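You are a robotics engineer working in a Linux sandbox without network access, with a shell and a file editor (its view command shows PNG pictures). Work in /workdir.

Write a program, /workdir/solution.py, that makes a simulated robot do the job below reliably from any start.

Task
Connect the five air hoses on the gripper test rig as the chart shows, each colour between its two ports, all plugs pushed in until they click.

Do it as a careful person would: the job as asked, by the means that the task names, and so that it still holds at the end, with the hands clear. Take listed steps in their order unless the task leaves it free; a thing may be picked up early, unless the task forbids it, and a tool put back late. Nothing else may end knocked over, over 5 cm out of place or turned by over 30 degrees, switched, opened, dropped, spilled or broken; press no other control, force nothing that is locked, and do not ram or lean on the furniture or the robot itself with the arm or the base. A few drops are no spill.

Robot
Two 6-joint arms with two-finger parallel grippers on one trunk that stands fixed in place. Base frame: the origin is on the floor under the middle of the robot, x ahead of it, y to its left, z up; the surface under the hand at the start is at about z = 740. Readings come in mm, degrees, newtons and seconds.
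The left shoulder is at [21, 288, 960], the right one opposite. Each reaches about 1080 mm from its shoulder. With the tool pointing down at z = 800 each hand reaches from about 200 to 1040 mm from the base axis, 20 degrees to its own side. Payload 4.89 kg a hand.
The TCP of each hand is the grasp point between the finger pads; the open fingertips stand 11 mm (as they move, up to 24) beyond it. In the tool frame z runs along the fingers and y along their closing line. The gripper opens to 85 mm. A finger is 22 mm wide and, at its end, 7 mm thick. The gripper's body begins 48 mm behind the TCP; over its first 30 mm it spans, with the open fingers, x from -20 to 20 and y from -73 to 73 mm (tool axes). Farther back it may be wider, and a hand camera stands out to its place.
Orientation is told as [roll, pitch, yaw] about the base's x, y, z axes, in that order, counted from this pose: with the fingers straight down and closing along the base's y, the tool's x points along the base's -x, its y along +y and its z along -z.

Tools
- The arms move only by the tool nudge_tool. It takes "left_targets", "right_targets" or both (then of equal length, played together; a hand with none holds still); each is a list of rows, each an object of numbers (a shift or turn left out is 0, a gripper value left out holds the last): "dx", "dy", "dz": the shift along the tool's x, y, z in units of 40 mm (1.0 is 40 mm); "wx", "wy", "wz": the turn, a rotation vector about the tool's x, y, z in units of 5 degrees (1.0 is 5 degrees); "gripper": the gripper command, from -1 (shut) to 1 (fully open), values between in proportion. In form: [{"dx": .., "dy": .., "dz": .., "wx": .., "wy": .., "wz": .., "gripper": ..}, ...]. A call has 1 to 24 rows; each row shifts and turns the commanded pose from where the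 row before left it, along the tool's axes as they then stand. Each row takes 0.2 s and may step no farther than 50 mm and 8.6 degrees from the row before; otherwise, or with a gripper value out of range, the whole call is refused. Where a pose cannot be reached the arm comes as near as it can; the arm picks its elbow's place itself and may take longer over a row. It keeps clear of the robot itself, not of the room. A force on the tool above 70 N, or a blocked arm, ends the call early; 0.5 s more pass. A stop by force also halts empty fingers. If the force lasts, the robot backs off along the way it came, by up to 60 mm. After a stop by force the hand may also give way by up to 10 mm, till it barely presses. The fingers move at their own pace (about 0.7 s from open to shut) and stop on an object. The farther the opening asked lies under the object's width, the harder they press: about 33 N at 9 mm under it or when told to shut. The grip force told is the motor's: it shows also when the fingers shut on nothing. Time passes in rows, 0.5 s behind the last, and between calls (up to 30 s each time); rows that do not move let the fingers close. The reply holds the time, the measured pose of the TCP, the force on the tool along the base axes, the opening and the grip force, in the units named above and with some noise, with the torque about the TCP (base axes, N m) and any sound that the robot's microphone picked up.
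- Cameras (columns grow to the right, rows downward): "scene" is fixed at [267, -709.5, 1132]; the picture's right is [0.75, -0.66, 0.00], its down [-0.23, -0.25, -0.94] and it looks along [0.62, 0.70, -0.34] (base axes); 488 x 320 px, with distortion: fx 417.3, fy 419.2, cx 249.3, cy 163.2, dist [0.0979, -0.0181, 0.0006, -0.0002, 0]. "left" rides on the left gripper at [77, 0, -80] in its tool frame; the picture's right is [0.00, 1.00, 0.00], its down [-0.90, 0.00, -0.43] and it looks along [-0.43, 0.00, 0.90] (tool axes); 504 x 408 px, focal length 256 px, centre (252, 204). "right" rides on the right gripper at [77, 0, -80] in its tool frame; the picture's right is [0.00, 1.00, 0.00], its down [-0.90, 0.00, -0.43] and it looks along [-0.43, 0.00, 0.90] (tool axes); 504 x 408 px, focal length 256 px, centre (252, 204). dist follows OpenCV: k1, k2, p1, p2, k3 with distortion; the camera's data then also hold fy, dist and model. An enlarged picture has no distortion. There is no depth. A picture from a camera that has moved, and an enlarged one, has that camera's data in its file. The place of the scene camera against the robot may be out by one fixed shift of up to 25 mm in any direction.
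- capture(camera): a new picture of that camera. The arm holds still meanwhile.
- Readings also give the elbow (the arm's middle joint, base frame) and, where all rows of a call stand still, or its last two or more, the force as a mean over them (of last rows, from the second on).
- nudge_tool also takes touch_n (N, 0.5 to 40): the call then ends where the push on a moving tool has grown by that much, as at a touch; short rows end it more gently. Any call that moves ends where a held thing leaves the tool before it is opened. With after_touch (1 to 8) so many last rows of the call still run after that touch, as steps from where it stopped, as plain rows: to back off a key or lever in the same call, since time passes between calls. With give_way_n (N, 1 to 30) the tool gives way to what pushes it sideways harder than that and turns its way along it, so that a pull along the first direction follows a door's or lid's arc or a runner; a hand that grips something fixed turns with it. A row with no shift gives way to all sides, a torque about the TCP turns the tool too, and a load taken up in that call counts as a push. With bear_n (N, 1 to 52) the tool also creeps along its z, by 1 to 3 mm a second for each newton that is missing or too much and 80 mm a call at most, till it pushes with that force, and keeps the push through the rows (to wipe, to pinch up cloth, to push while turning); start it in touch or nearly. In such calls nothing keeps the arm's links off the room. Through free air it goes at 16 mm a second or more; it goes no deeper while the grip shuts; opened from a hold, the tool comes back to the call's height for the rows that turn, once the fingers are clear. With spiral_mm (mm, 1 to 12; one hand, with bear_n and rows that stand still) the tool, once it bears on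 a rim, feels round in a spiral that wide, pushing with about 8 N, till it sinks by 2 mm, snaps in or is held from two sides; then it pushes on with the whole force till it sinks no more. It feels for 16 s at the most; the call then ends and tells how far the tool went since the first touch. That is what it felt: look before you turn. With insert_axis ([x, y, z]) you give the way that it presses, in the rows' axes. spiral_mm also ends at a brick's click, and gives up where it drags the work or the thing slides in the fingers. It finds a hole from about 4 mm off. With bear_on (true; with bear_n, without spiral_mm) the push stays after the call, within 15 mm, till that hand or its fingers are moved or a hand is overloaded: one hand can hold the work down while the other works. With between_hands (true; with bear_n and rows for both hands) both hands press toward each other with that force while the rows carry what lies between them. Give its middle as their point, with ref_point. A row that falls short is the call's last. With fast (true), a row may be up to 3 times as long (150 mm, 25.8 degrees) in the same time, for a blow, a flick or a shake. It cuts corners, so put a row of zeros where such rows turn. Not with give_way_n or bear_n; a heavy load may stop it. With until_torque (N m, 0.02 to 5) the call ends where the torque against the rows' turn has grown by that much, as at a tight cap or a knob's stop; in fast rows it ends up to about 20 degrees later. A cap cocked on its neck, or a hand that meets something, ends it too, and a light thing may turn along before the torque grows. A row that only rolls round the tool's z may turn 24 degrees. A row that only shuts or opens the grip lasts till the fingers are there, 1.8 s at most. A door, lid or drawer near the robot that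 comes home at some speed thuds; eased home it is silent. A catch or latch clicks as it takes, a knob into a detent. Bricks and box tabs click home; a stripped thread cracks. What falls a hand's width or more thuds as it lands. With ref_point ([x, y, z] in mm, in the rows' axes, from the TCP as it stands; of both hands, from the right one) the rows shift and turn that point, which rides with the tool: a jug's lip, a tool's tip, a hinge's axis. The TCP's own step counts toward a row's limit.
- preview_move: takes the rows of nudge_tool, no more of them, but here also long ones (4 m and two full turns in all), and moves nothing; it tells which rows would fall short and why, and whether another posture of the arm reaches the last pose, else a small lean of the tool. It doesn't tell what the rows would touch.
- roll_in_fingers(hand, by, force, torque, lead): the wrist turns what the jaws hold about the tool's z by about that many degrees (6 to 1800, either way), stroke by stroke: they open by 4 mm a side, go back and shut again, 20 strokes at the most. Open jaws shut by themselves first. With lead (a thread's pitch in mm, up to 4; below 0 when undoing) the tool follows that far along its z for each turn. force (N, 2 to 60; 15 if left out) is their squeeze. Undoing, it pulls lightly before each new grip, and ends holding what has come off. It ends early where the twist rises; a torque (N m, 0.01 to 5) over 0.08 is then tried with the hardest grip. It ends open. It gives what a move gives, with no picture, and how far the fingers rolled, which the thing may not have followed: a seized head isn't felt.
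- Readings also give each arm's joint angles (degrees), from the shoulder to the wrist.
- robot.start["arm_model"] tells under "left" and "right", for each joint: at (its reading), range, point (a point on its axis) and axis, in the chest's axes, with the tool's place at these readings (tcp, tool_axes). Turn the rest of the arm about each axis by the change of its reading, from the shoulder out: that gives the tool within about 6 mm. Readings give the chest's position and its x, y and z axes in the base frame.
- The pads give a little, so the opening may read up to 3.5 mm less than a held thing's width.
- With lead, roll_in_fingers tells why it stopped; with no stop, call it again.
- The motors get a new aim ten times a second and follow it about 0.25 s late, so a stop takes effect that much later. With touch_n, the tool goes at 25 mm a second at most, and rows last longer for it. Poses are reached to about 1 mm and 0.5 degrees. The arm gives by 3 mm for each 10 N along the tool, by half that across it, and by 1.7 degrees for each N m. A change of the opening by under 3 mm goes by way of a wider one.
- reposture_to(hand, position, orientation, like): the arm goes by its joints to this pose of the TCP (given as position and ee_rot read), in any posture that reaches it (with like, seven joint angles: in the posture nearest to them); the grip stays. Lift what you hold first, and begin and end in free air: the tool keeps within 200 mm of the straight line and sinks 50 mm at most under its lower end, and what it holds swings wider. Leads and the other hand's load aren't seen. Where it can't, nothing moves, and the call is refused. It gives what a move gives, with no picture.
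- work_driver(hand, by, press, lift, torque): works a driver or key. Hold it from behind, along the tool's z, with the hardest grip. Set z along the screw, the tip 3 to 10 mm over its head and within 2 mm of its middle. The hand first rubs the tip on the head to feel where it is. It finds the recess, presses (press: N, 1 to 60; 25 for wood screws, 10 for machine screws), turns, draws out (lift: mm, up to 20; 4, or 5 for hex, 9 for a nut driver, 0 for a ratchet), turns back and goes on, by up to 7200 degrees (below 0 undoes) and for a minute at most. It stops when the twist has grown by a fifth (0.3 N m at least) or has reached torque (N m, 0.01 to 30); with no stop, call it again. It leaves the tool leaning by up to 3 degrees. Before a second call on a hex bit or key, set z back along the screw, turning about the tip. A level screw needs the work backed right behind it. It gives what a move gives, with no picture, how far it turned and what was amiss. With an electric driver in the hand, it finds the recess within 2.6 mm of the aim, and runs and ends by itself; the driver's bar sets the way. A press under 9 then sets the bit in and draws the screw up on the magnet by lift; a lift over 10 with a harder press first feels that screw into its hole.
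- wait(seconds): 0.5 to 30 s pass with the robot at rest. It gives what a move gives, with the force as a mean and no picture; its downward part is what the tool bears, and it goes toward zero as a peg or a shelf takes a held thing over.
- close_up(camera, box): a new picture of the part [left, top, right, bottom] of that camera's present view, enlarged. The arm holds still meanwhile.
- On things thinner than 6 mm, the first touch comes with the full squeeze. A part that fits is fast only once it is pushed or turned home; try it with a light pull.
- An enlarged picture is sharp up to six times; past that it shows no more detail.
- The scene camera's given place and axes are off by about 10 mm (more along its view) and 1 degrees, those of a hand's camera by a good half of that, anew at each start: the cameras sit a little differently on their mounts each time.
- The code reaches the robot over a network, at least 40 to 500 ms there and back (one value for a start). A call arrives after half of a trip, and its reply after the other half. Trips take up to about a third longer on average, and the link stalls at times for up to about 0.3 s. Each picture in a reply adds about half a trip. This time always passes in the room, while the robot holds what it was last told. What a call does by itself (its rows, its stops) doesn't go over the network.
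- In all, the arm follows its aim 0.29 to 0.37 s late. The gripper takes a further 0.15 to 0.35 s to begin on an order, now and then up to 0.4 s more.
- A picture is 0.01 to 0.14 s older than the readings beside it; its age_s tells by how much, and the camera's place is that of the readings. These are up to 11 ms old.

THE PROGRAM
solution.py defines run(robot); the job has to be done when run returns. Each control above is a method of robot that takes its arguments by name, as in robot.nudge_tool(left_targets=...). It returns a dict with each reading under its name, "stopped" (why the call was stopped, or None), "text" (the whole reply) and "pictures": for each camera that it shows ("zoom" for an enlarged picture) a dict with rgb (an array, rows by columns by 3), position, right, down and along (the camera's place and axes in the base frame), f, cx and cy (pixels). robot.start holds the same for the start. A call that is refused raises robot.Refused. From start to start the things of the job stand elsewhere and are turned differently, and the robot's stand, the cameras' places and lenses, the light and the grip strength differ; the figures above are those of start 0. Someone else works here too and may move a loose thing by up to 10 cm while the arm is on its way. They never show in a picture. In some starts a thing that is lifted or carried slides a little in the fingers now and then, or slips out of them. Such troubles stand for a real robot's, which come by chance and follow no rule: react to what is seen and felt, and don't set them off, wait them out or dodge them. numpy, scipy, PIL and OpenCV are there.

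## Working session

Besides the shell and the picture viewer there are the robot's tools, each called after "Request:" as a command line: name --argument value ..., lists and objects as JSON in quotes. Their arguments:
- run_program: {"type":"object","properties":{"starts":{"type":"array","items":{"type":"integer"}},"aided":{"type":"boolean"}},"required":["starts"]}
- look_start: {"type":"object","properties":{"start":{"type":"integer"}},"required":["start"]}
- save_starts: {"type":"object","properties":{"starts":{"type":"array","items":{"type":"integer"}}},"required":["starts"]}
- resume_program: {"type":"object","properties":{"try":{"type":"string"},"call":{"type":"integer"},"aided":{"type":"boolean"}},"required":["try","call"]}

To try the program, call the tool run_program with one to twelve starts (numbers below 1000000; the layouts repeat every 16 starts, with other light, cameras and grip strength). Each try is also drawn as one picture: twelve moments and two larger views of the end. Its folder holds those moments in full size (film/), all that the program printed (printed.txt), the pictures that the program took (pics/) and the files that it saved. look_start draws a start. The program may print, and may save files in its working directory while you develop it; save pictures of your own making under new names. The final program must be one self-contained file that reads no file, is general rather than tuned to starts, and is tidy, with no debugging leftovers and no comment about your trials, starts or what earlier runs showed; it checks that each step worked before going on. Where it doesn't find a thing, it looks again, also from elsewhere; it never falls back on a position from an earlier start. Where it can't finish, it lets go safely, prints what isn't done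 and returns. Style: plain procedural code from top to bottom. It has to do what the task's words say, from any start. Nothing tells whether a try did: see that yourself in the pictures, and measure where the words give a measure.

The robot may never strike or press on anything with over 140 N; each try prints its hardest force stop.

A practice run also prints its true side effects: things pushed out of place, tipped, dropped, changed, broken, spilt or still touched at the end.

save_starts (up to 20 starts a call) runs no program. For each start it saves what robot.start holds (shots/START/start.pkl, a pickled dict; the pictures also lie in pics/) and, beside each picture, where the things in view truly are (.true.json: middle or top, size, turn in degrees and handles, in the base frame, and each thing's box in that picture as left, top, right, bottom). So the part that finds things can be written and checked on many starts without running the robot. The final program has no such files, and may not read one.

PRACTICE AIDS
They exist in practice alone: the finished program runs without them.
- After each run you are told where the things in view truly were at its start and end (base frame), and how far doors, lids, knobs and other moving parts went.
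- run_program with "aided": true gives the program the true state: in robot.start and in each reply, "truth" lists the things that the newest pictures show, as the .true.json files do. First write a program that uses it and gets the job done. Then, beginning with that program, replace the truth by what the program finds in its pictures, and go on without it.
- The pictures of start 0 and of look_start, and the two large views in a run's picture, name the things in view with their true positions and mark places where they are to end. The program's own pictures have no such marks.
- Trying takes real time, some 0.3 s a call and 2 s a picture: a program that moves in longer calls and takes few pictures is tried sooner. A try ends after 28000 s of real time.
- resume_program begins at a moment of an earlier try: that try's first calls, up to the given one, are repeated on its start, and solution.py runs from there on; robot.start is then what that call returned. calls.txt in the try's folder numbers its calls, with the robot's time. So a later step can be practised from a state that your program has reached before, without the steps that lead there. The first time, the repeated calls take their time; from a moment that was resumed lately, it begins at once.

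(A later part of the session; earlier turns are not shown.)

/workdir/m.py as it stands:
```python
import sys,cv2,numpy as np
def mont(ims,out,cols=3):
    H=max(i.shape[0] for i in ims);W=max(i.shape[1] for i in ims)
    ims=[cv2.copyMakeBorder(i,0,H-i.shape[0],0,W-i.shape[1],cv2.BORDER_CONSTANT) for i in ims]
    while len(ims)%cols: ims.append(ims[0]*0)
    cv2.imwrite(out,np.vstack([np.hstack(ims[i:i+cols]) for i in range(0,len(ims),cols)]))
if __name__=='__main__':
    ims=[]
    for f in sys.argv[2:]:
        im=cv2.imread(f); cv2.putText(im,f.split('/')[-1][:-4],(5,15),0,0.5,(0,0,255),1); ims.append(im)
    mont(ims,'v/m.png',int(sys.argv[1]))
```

View /workdir/v/m.png

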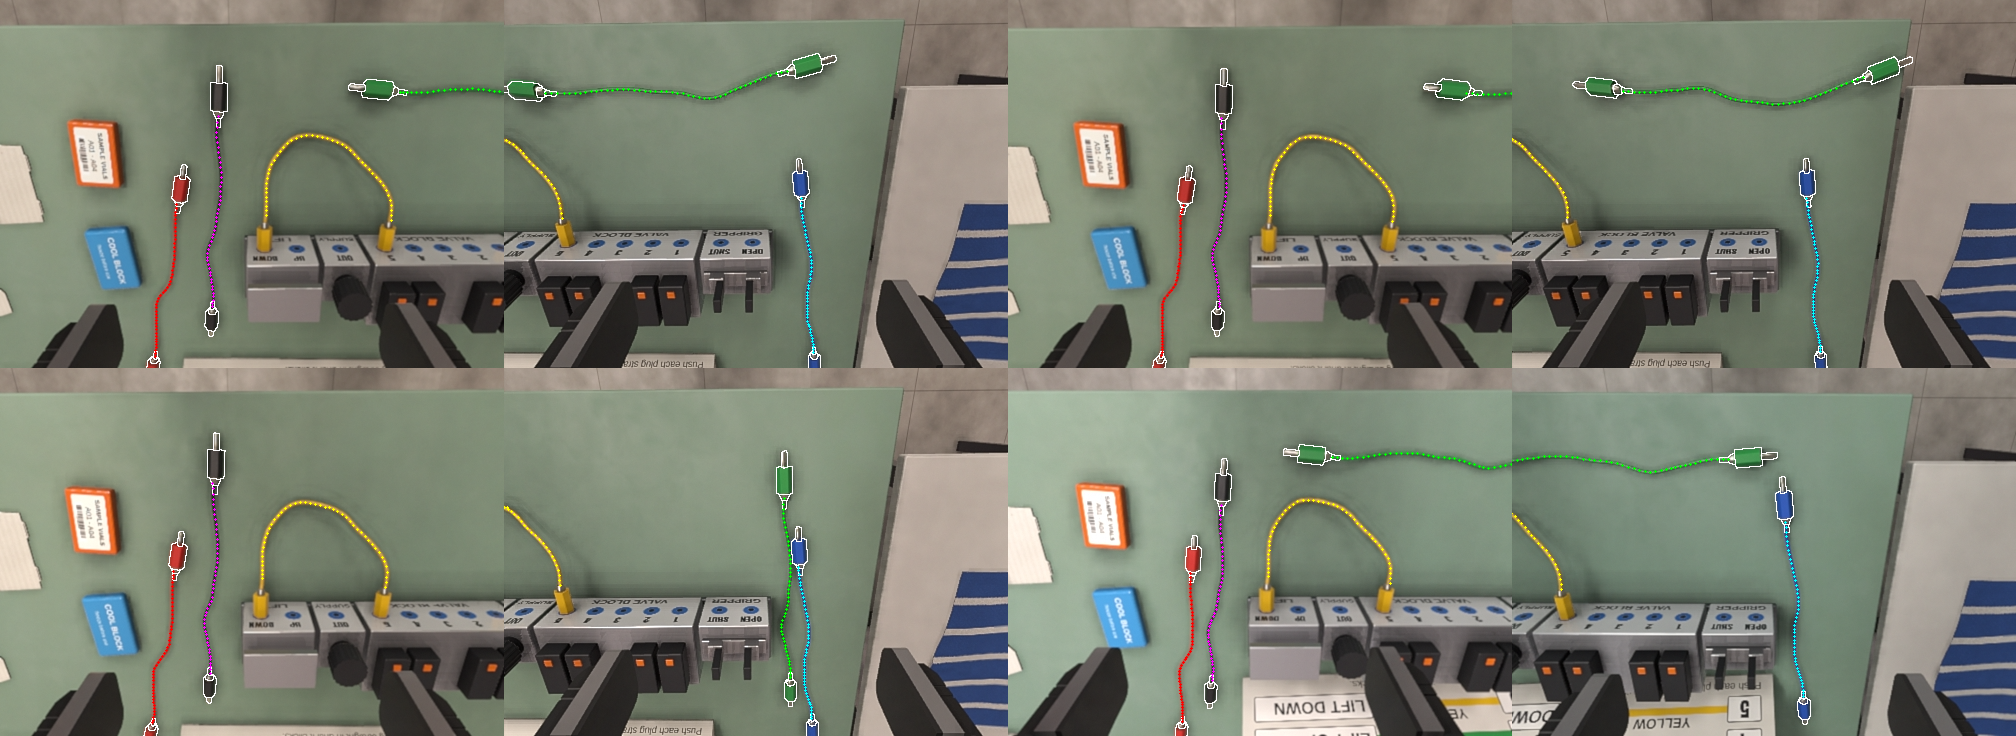

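```bash
cd /workdir && python vw.py '012_start11' 26L 27L 30L 31L 38L 39L
```

```text
(no output)
```

View /workdir/v/m.png

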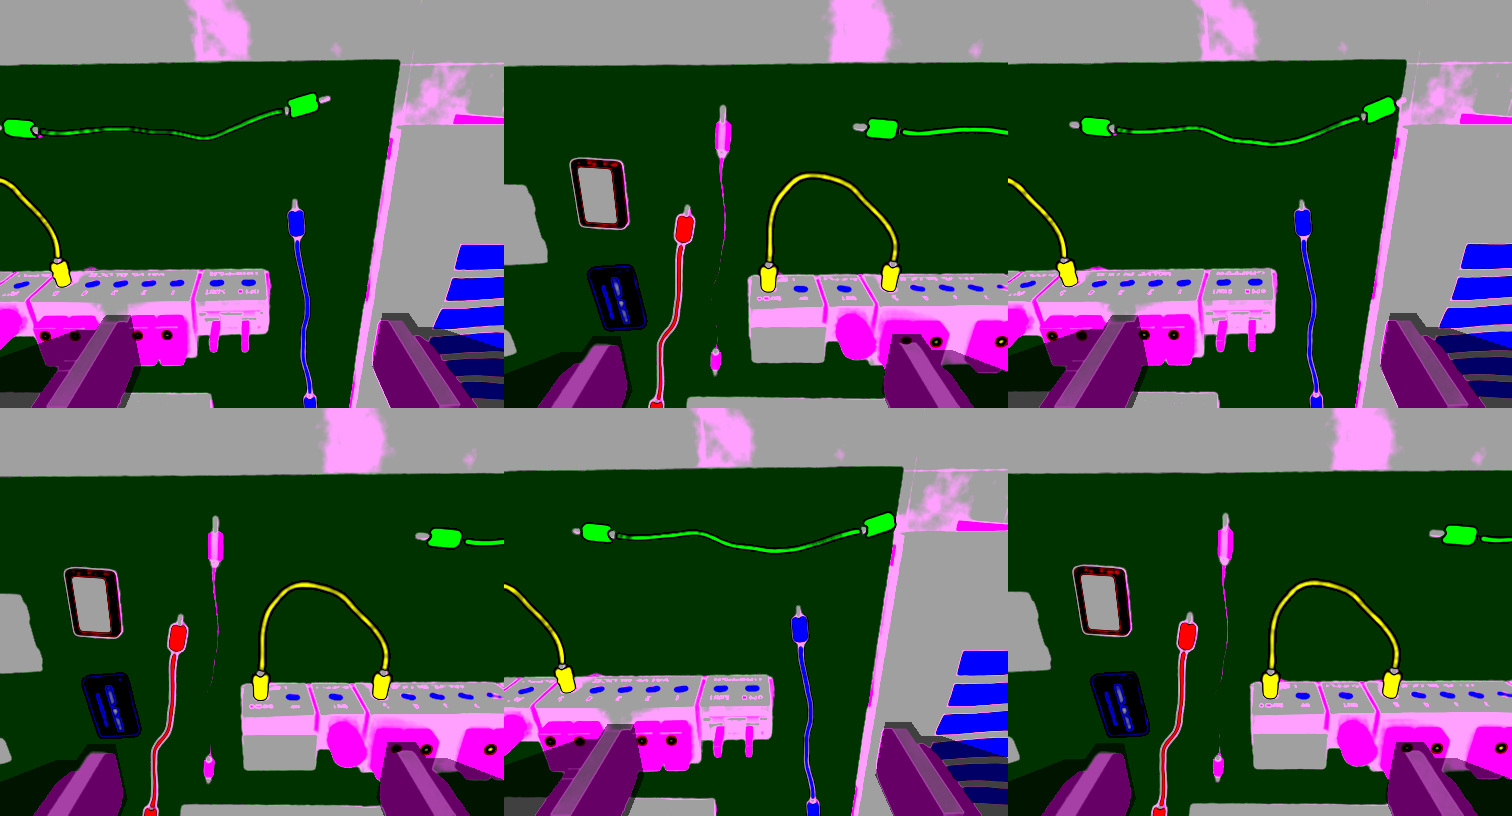

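```bash
cd /workdir && tail -26 runs/013_start10/calls.txt | cut -c1-150; grep -vE "touch_n|held_plug|aim_plug|enter_port" runs/012_start10/out.txt | cut -c1-220 | head -70
```

```text
48 78.3 s nudge_tool
49 80.1 s nudge_tool
50 82.1 s nudge_tool
51 82.3 s capture
52 86.7 s nudge_tool
53 87.1 s capture
54 87.4 s capture
55 87.7 s capture
56 88.0 s capture
57 88.3 s capture
58 88.6 s capture
59 91.1 s nudge_tool
60 91.4 s capture
61 91.7 s capture
62 92.0 s capture
63 92.3 s capture
64 92.6 s capture
65 92.9 s capture
66 94.8 s nudge_tool
67 95.0 s capture
68 99.4 s nudge_tool
69 99.6 s capture
70 103.8 s nudge_tool
71 104.0 s capture
72 106.1 s nudge_tool
73 106.3 s capture
[26/19/v6] find_rig left -> True op 85.00
[56/38/v12] find_rig right -> True op 85.20
[59/41/v14] covered_length yellow -> 0
[59/41/v14] choose_plug yellow -> (right [ -63.1 -197.7 -36.9 0. 0. -96.1])
[72/46/v16] look_closely right yellow [ 774.4 -332.7 748.1 0. 0. -96.1] -> [ 773.8 -332.1 748.1 0. 0. 262.2] op 59.80
[80/49/v16] pick_plug right yellow [ -63.1 -197.7 -36.9 0. 0. -96.1] -> 0 op 17.50
[80/49/v16] plan_landing right yellow (VALVE 5 LIFT DOWN) -> (LIFT DOWN [-173. 70. 0.] 1.00) op 17.50
[96/54/v16] hang_and_lay right [ -63.1 -197.7 -36.9 0. 0. -96.1] [-173. 70. 0.] 1.00 -> True op 17.50
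[107/60/v17] ! (heard: snap) [ 823.5 -343.6 802.3] [-0.4 -1.4 -0.3]
[117/62/v17] push_home right [ 801.7 -343.8 804.5 0. -2.6 -0. ] -> True op 17.50
[122/65/v17] advance yellow -> True
[126/68/v19] choose_plug yellow -> None
[145/80/v25] choose_plug yellow -> None
[145/80/v25] plan_hose_grasp yellow -> (right [ 626.5 -339.8 763.9 0. 0. -172.5] 111.00 0 [ -35. -207. 0.] [-211. -204.9 -32.4])
[176/88/v25] ! (heard: pop) [ 674.1 -253.1 865.5] [-0.1 -9.4 88.7]
[189/90/v25] put_down right yellow [ -35. -207. 0.] 1.00 163.80 0 111.00 -> None op 2.90
[197/93/v25] fetch_by_hose yellow -> None
[197/93/v25] advance yellow -> False
[201/96/v27] covered_length yellow -> 0
[201/96/v27] choose_plug yellow -> (right [-78.5 -87. -36.9 0. 0. -2.9])
[213/101/v29] look_closely right yellow [ 759.1 -222. 748.1 0. 0. -2.9] -> [ 758.6 -222.1 748.1 0. 0. -3.7] op 60.60
[220/104/v29] pick_plug right yellow [-78.5 -87. -36.9 0. 0. -2.9] -> 0 op 17.00
[220/104/v29] plan_landing right yellow (VALVE 5 LIFT DOWN) -> (LIFT DOWN [-173. 70. 0.] 1.00) op 17.00
[237/109/v29] hang_and_lay right [-78.5 -87. -36.9 0. 0. -2.9] [-173. 70. 0.] 1.00 -> True op 17.00
[250/116/v30] ! (heard: snap) [ 822.4 -343.9 802.6] [ 0.2 -8.9 0. ]
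[257/118/v30] push_home right [ 802.5 -344.2 803. 0. -10. -0. ] -> True op 16.60
[263/121/v30] advance yellow -> True
[267/124/v32] choose_plug yellow -> None
[285/136/v38] choose_plug yellow -> None
[285/136/v38] plan_hose_grasp yellow -> (right [ 637.6 -346.8 767.6 0. 0. -168.5] 117.00 0 [ -35. -211. 0.] [-200. -211.8 -28.8])
[317/144/v38] ! (heard: pop) [ 674.7 -268.4 866.1] [ 0. -9.9 90.2]
[329/146/v38] put_down right yellow [ -35. -211. 0.] 1.00 158.40 0 117.00 -> None op 2.80
[337/149/v38] fetch_by_hose yellow -> None
[337/149/v38] advance yellow -> False
[341/152/v40] covered_length yellow -> 0
[341/152/v40] choose_plug yellow -> (right [-138. -56.5 -36.9 0. 0. 32.1])
[354/157/v42] look_closely right yellow [ 699.6 -191.4 748.1 0. 0. 32.1] -> [ 699.1 -191.2 748.1 0. 0. 32.3] op 60.30
[363/161/v42] pick_plug right yellow [-138. -56.5 -36.9 0. 0. 32.1] -> 0 op 17.90
[363/161/v42] plan_landing right yellow (VALVE 5 LIFT DOWN) -> (LIFT DOWN [-173. 70. 0.] 1.00) op 17.90
[381/166/v42] hang_and_lay right [-138. -56.5 -36.9 0. 0. 32.1] [-173. 70. 0.] 1.00 -> True op 17.90
[394/174/v43] ! (heard: snap) [ 822.5 -343.9 802.7] [ 0.2 -8.5 -0.3]
[404/176/v43] push_home right [ 801.4 -343.4 803.4 0. -10. -0. ] -> True op 17.90
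[410/179/v43] advance yellow -> True
[414/182/v45] choose_plug yellow -> (right [-183.4 -3.8 -36.9 0. 0. 100.5])
[427/187/v47] look_closely right yellow [ 654.2 -138.8 748.1 0. 0. 100.4] -> [ 654.5 -139.2 748.1 0. 0. 100.6] op 60.20
[436/192/v47] pick_plug right yellow [-183.4 -3.8 -36.9 0. 0. 100.5] -> 0 op 17.70
[451/200/v48] ! (heard: snap) [ 821.1 -202.9 802.9] [-0.4 -8.8 0.2]
[461/202/v48] push_home right [ 800.1 -203.3 803.2 0. -10. -0. ] -> True op 17.70
[467/205/v48] advance yellow -> True
[471/208/v50] covered_length green -> 0
[471/208/v50] choose_plug green -> (left [-130.5 247. -36.9 0. 0. -179.1])
[485/213/v52] look_closely left green [ 707.2 111.5 748.1 0. 0. -179.1] -> [707.1 112.7 748.1 0. 0. 180.6] op 60.20
[492/216/v52] pick_plug left green [-130.5 247. -36.9 0. 0. -179.1] -> 0 op 17.30
[492/216/v52] plan_landing left green () -> (None [-173. 210. 0.] 1) op 17.30
[510/221/v52] hang_and_lay left [-130.5 247. -36.9 0. 0. -179.1] [-173. 210. 0.] 1 -> True op 17.30
[515/223/v52] put_down left green [-173. 210. 0.] -1 310 0 -> None op 17.30
[523/226/v52] advance green -> False
[525/229/v54] covered_length green -> 0
[525/229/v54] choose_plug green -> (right [-192.3 212.5 -36.9 0. 0. 105.4])
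[537/234/v56] look_closely right green [645.4 77.5 748.1 0. 0. 105.4] -> [645.6 77.5 748.1 0. 0. 105.3] op 60.20
[544/237/v56] pick_plug right green [-192.3 212.5 -36.9 0. 0. 105.4] -> 0 op 17.30
[544/237/v56] plan_landing right green (VALVE 4 LIFT UP) -> (LIFT UP [-173. 110. 0.] 1.00) op 17.30
[566/243/v56] hang_and_lay right [-192.3 212.5 -36.9 0. 0. 105.4] [-173. 110. 0.] 1.00 -> True op 17.30
[578/250/v57] ! (heard: snap) [ 822.3 -306.2 802.6] [ 0.1 -8.9 0.1]
[588/252/v57] push_home right [ 801.4 -305.5 803.3 0. -10. -0. ] -> True op 17.30
[594/255/v57] advance green -> True
[597/258/v59] choose_plug green -> (right [-178. 43.4 -36.9 0. 0. 97.1])
[609/263/v61] look_closely right green [659.6 -91.6 748.1 0. 0. 97.1] -> [659.5 -91.3 748.1 0. 0. 96.9] op 60.10
[616/266/v61] pick_plug right green [-178. 43.4 -36.9 0. 0. 97.1] -> 0 op 17.70
[632/275/v62] ! (heard: snap) [ 822.4 -168.8 802.3] [ 0. -8.7 -0.1]
```

```bash
cd /workdir && grep -c "'touch_n': 34" runs/01[12]*/out.txt; grep -h "'touch_n': 22" runs/012_start10/out.txt runs/012_start13/out.txt | cut -c1-150; grep -h "'touch_n': 22" runs/012*/out.txt | grep -vc stop;  grep -h "'touch_n': 22" runs/012*/out.txt | wc -l; grep -B8 -A8 "pop" runs/012_start7/out.txt | cut -c1-200; grep -h -B2 -A4 bear_n runs/012*/out.txt | cut -c1-260 | head -50
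```

```text
runs/011_start10/out.txt:0
runs/011_start11/out.txt:0
runs/011_start13/out.txt:0
runs/011_start14/out.txt:0
runs/011_start5/out.txt:0
runs/011_start9/out.txt:0
runs/012_start10/out.txt:0
runs/012_start11/out.txt:0
runs/012_start13/out.txt:0
runs/012_start14/out.txt:0
runs/012_start15/out.txt:0
runs/012_start3/out.txt:0
runs/012_start5/out.txt:0
runs/012_start7/out.txt:0
[107/60/v17] . {'touch_n': 22} [ -14. -208.6 17.3] [-21.2 -1.6 0.7] 
[250/116/v30] . {'touch_n': 22} [ -15.1 -208.9 17.6] [-3.8 1.5 1.2] stop
[394/174/v43] . {'touch_n': 22} [ -15. -208.9 17.7] [-23.7 -2.6 2.4] 
[451/200/v48] . {'touch_n': 22} [-16.5 -67.9 17.9] [-20.5 -1.4 2.1] 
[578/250/v57] . {'touch_n': 22} [ -15.3 -171.2 17.6] [-21.5 -4.7 1.9] 
[632/275/v62] . {'touch_n': 22} [-15.2 -33.8 17.3] [-21.5 -2.1 2.3] 
[713/304/v67] . {'touch_n': 22} [-15.3 116.1 18.3] [-18.8 -1. -0.4] 
[770/328/v72] . {'touch_n': 22} [-17.1 33.8 18. ] [-21.1 -1.7 -0.6] 
[847/357/v77] . {'touch_n': 22} [-17.2 0.3 18.1] [-20.2 -2.7 1. ] 
[901/380/v82] . {'touch_n': 22} [ -19.5 -119.8 17.4] [-20.7 -2.3 2.1] 
[972/411/v87] . {'touch_n': 22} [-16.5 68.4 17.3] [-20.9 1.9 2.6] 
[1027/437/v92] . {'touch_n': 22} [-17. 154.5 18. ] [-21.5 3.7 0.7] 
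[108/61/v17] . {'touch_n': 22} [ -15.4 -208.5 17.5] [-23. -1.9 2.2] 
[332/153/v35] . {'touch_n': 22} [ -15.5 -170.8 18.2] [-22.7 0. 3.2] 
[385/176/v40] . {'touch_n': 22} [-12.5 -33.7 21.6] [-0.5 1. 2.7] stop
[459/207/v47] . {'touch_n': 22} [-13.4 154.8 17.5] [-23.1 3.2 1.9] 
[511/230/v52] . {'touch_n': 22} [-15.7 68.2 18. ] [-1.1 0.3 0.2] stop
[587/262/v59] . {'touch_n': 22} [-17.1 115.8 22.9] [-21.1 0.2 1.2] 
[641/287/v64] . {'touch_n': 22} [-15.5 34.3 18.1] [-1.2 0.6 -1.8] stop
[743/331/v73] . {'touch_n': 22} [-19.6 0.2 18.3] [ 1.6 1.1 -2.4] stop
[792/355/v78] . {'touch_n': 22} [ -12.7 -119.2 23.4] [-1.6 -0.4 -0.1] stop
15
77
[732/317/v67] . {'touch_n': 6} [-188.5 -94. -19.7] [-0.6 0.1 1.9] 
[737/318/v67] pick_plug right red [-189.1 -98. -36.9 0. 0. -105.8] -> 0 op 17.60
[744/321/v68] held_plug red [695.8 1.6 825.1 -0.1 -9.9 -0.4] -> ([700.5 1.5 806.5 -1.1 0. -0.8] 0.53)
[744/321/v68] aim_plug right red VALVE 2 -> [802.7 -0.4 803.4 0. -10. -0.1] op 17.60
[750/324/v68] . {'touch_n': 7} [-29.7 34. 18.5] [-2.8 -3.1 -3.6] 
[753/324/v68] enter_port right [802.7 -0.4 803.4 0. -10. -0.1] -> True op 17.60
[753/325/v68] ! (heard: snap) [819.2 -0.7 803.5] [-0.2 -9. -0.4]
[753/325/v68] . {'touch_n': 22} [-18.2 34. 18.7] [-5.3 -2. 1.4] stop
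[756/326/v68] ! (heard: pop) [805.2 -0.3 803.3] [-0.2 -9.7 -0.5]
[756/326/v68] . {'touch_n': 11} [-32.2 34.3 18.5] [ 0.9 -2.2 -2.3] 
[760/326/v68] push_home right [802.7 -0.4 803.4 0. -10. -0.1] -> False op 17.60
[760/327/v68] . {'touch_n': 25} [-48.9 34.8 19.4] [-0.5 -0.7 -0.6] 
[765/329/v69] held_plug red [694.5 -0.7 826.9 0.3 -10.1 0. ] -> ([698.7 -0.2 808.6 -0.3 -0.4 0.1] 0.53)
[765/329/v69] aim_plug right red VALVE 2 -> [803.2 -1.1 803. 0. -10. -0.1] op 17.60
[775/335/v69] . {'touch_n': 7} [-29.1 33.4 18.3] [-3.8 3.4 2.2] 
[778/335/v69] enter_port right [803.2 -1.1 803. 0. -10. -0.1] -> True op 17.60
[778/336/v69] ! (heard: snap) [818.9 -1.1 803.1] [ 0.2 -9.6 0.1]
[615/275/v56] . {'touch_n': 7} [-33.8 35. 18.6] [-1. -1.5 -0.2] 
[617/276/v56] ! (the right tool went since the first touch: [10.9, -0.3, 0.6] heard: snap stopped in row 3 (right hand): it sank and bears again, or is held from two sides; the commanded pose is now the measured one) [817.4 -51.2 803.8] [-0.3 -8.1 0. ]
[617/276/v56] . {'bear_n': 18} [-21. 34.6 19.1] [-0.7 -0.7 0.8] stop
[621/276/v56] enter_port right [800.6 -50.9 803.8 0. -10. -0.2] -> True op 17.30
[621/277/v56] . {'touch_n': 7} [-21.1 34.6 19. ] [ 1.2 -0.6 0.4] stop
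[623/278/v56] . {'touch_n': 9} [-21. 34.7 19.1] [-1.3 -0.4 0.8] stop
[624/278/v56] push_home right [800.6 -50.9 803.8 0. -10. -0.2] -> True op 17.30
--
[737/330/v66] . {'touch_n': 7} [ -36.9 -119.7 20.1] [-0.2 0.4 -0.1] stop
[739/331/v66] ! (the right tool went since the first touch: [16.5, 0.2, -1.0] heard: snap stopped in row 3 (right hand): it sank and bears again, or is held from two sides; the commanded pose is now the measured one) [ 817.3 -205. 804.1] [-0.5 -6.4 -0.3]
[739/331/v66] . {'bear_n': 18} [ -20.4 -119.2 19.4] [-2.3 0.1 0. ] stop
[745/331/v66] enter_port right [ 799.7 -205.4 803.1 0. -10. -0.2] -> True op 17.80
[745/332/v66] . {'touch_n': 8} [ -20.8 -119.2 19.2] [-1. 0. 0.7] stop
[747/333/v66] . {'touch_n': 8} [ -20.4 -119.2 19.5] [-0.3 0.4 0.4] stop
[749/333/v66] push_home right [ 799.7 -205.4 803.1 0. -10. -0.2] -> True op 17.80
--
[162/85/v22] . {'touch_n': 7} [-38.3 -68. 19.1] [-0.3 0.2 -0.3] stop
[164/86/v22] ! (the right tool went since the first touch: [16.5, 0.3, -1.1] heard: snap stopped in row 3 (right hand): it sank and bears again, or is held from two sides; the commanded pose is now the measured one) [ 815.8 -153.2 802.6] [-0.5 -7.3 -0.3]
[164/86/v22] . {'bear_n': 18} [-22. -67.6 18. ] [-1. 1. -0.9] stop
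[170/86/v22] enter_port right [ 798.3 -153.4 803.3 0. -10. -0.1] -> True op 17.10
[170/87/v22] . {'touch_n': 7} [-22.1 -67.6 17.9] [-0.4 -0.7 -0.8] stop
[171/88/v22] . {'touch_n': 8} [-22. -67.5 18.1] [-1.2 0. -0.2] stop
[173/88/v22] push_home right [ 798.3 -153.4 803.3 0. -10. -0.1] -> True op 17.10
--
[710/354/v69] . {'touch_n': 7} [-35.3 156.4 17.5] [-2.3 -0.4 0.9] stop
[712/355/v69] ! (the left tool went since the first touch: [16.0, -2.6, 0.7] heard: snap stopped in row 3 (left hand): it sank and bears again, or is held from two sides; the commanded pose is now the measured one) [817.5 117.9 803.9] [ 0.8 -3.8 0.6]
[712/355/v69] . {'bear_n': 18} [-19. 153.9 18.7] [-1.7 1. -1.3] stop
[719/355/v69] enter_port left [799.9 118.9 803.3 0. -5.8 0.5] -> True op 17.80
[719/356/v69] . {'touch_n': 8} [-19.7 153.9 18.5] [-1.7 0.8 0.6] stop
[721/357/v69] . {'touch_n': 8} [-19.2 154. 18.6] [-1.2 0.8 -0.6] stop
[722/357/v69] push_home left [799.9 118.9 803.3 0. -5.8 0.5] -> True op 17.80
--
[117/63/v17] . {'touch_n': 7} [ -34.4 -209.7 18.3] [-3.8 1.8 1.1] 
[119/64/v17] ! (the right tool went since the first touch: [10.7, 0.8, 1.2] heard: snap stopped in row 3 (right hand): it sank and bears again, or is held from two sides; the commanded pose is now the measured one) [ 817.2 -243.3 804.5] [-0.5 -7. -1.1]
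[119/64/v17] . {'bear_n': 18} [ -19.6 -208.6 19.7] [-2.6 -0.6 -0.6] stop
[124/64/v17] enter_port right [ 799.7 -244.1 804.2 0. -10. -0.1] -> True op 17.80
[124/65/v17] . {'touch_n': 9} [ -19.8 -208.5 19.6] [ 0.2 -1.2 0.6] stop
[126/66/v17] . {'touch_n': 8} [ -19.6 -208.5 19.8] [-0.2 -0.4 0.4] stop
[128/66/v17] push_home right [ 799.7 -244.1 804.2 0. -10. -0.1] -> True op 17.80
--
[611/268/v56] . {'touch_n': 7} [-38.4 68.7 20.7] [-0.8 0.2 -0.6] stop
[613/269/v56] ! (the right tool went since the first touch: [16.1, -1.5, -1.8] heard: snap stopped in row 3 (right hand): it sank and bears again, or is held from two sides; the commanded pose is now the measured one) [815.3 32.9 803.9] [ 0.4 -8.6 -0.1]
[613/269/v56] . {'bear_n': 18} [-22.2 67.5 19.1] [-1.2 0. 1.1] stop
[621/269/v56] enter_port right [798.4 33. 803.9 0. -10. -0.1] -> True op 17.50
[621/270/v56] . {'touch_n': 7} [-22.3 67.6 19. ] [ 1.2 -0.7 0.5] stop
[622/271/v56] . {'touch_n': 9} [-22.2 67.7 19.2] [-0.6 -1.1 0.6] stop
[624/271/v56] push_home right [798.4 33. 803.9 0. -10. -0.1] -> True op 17.50
```

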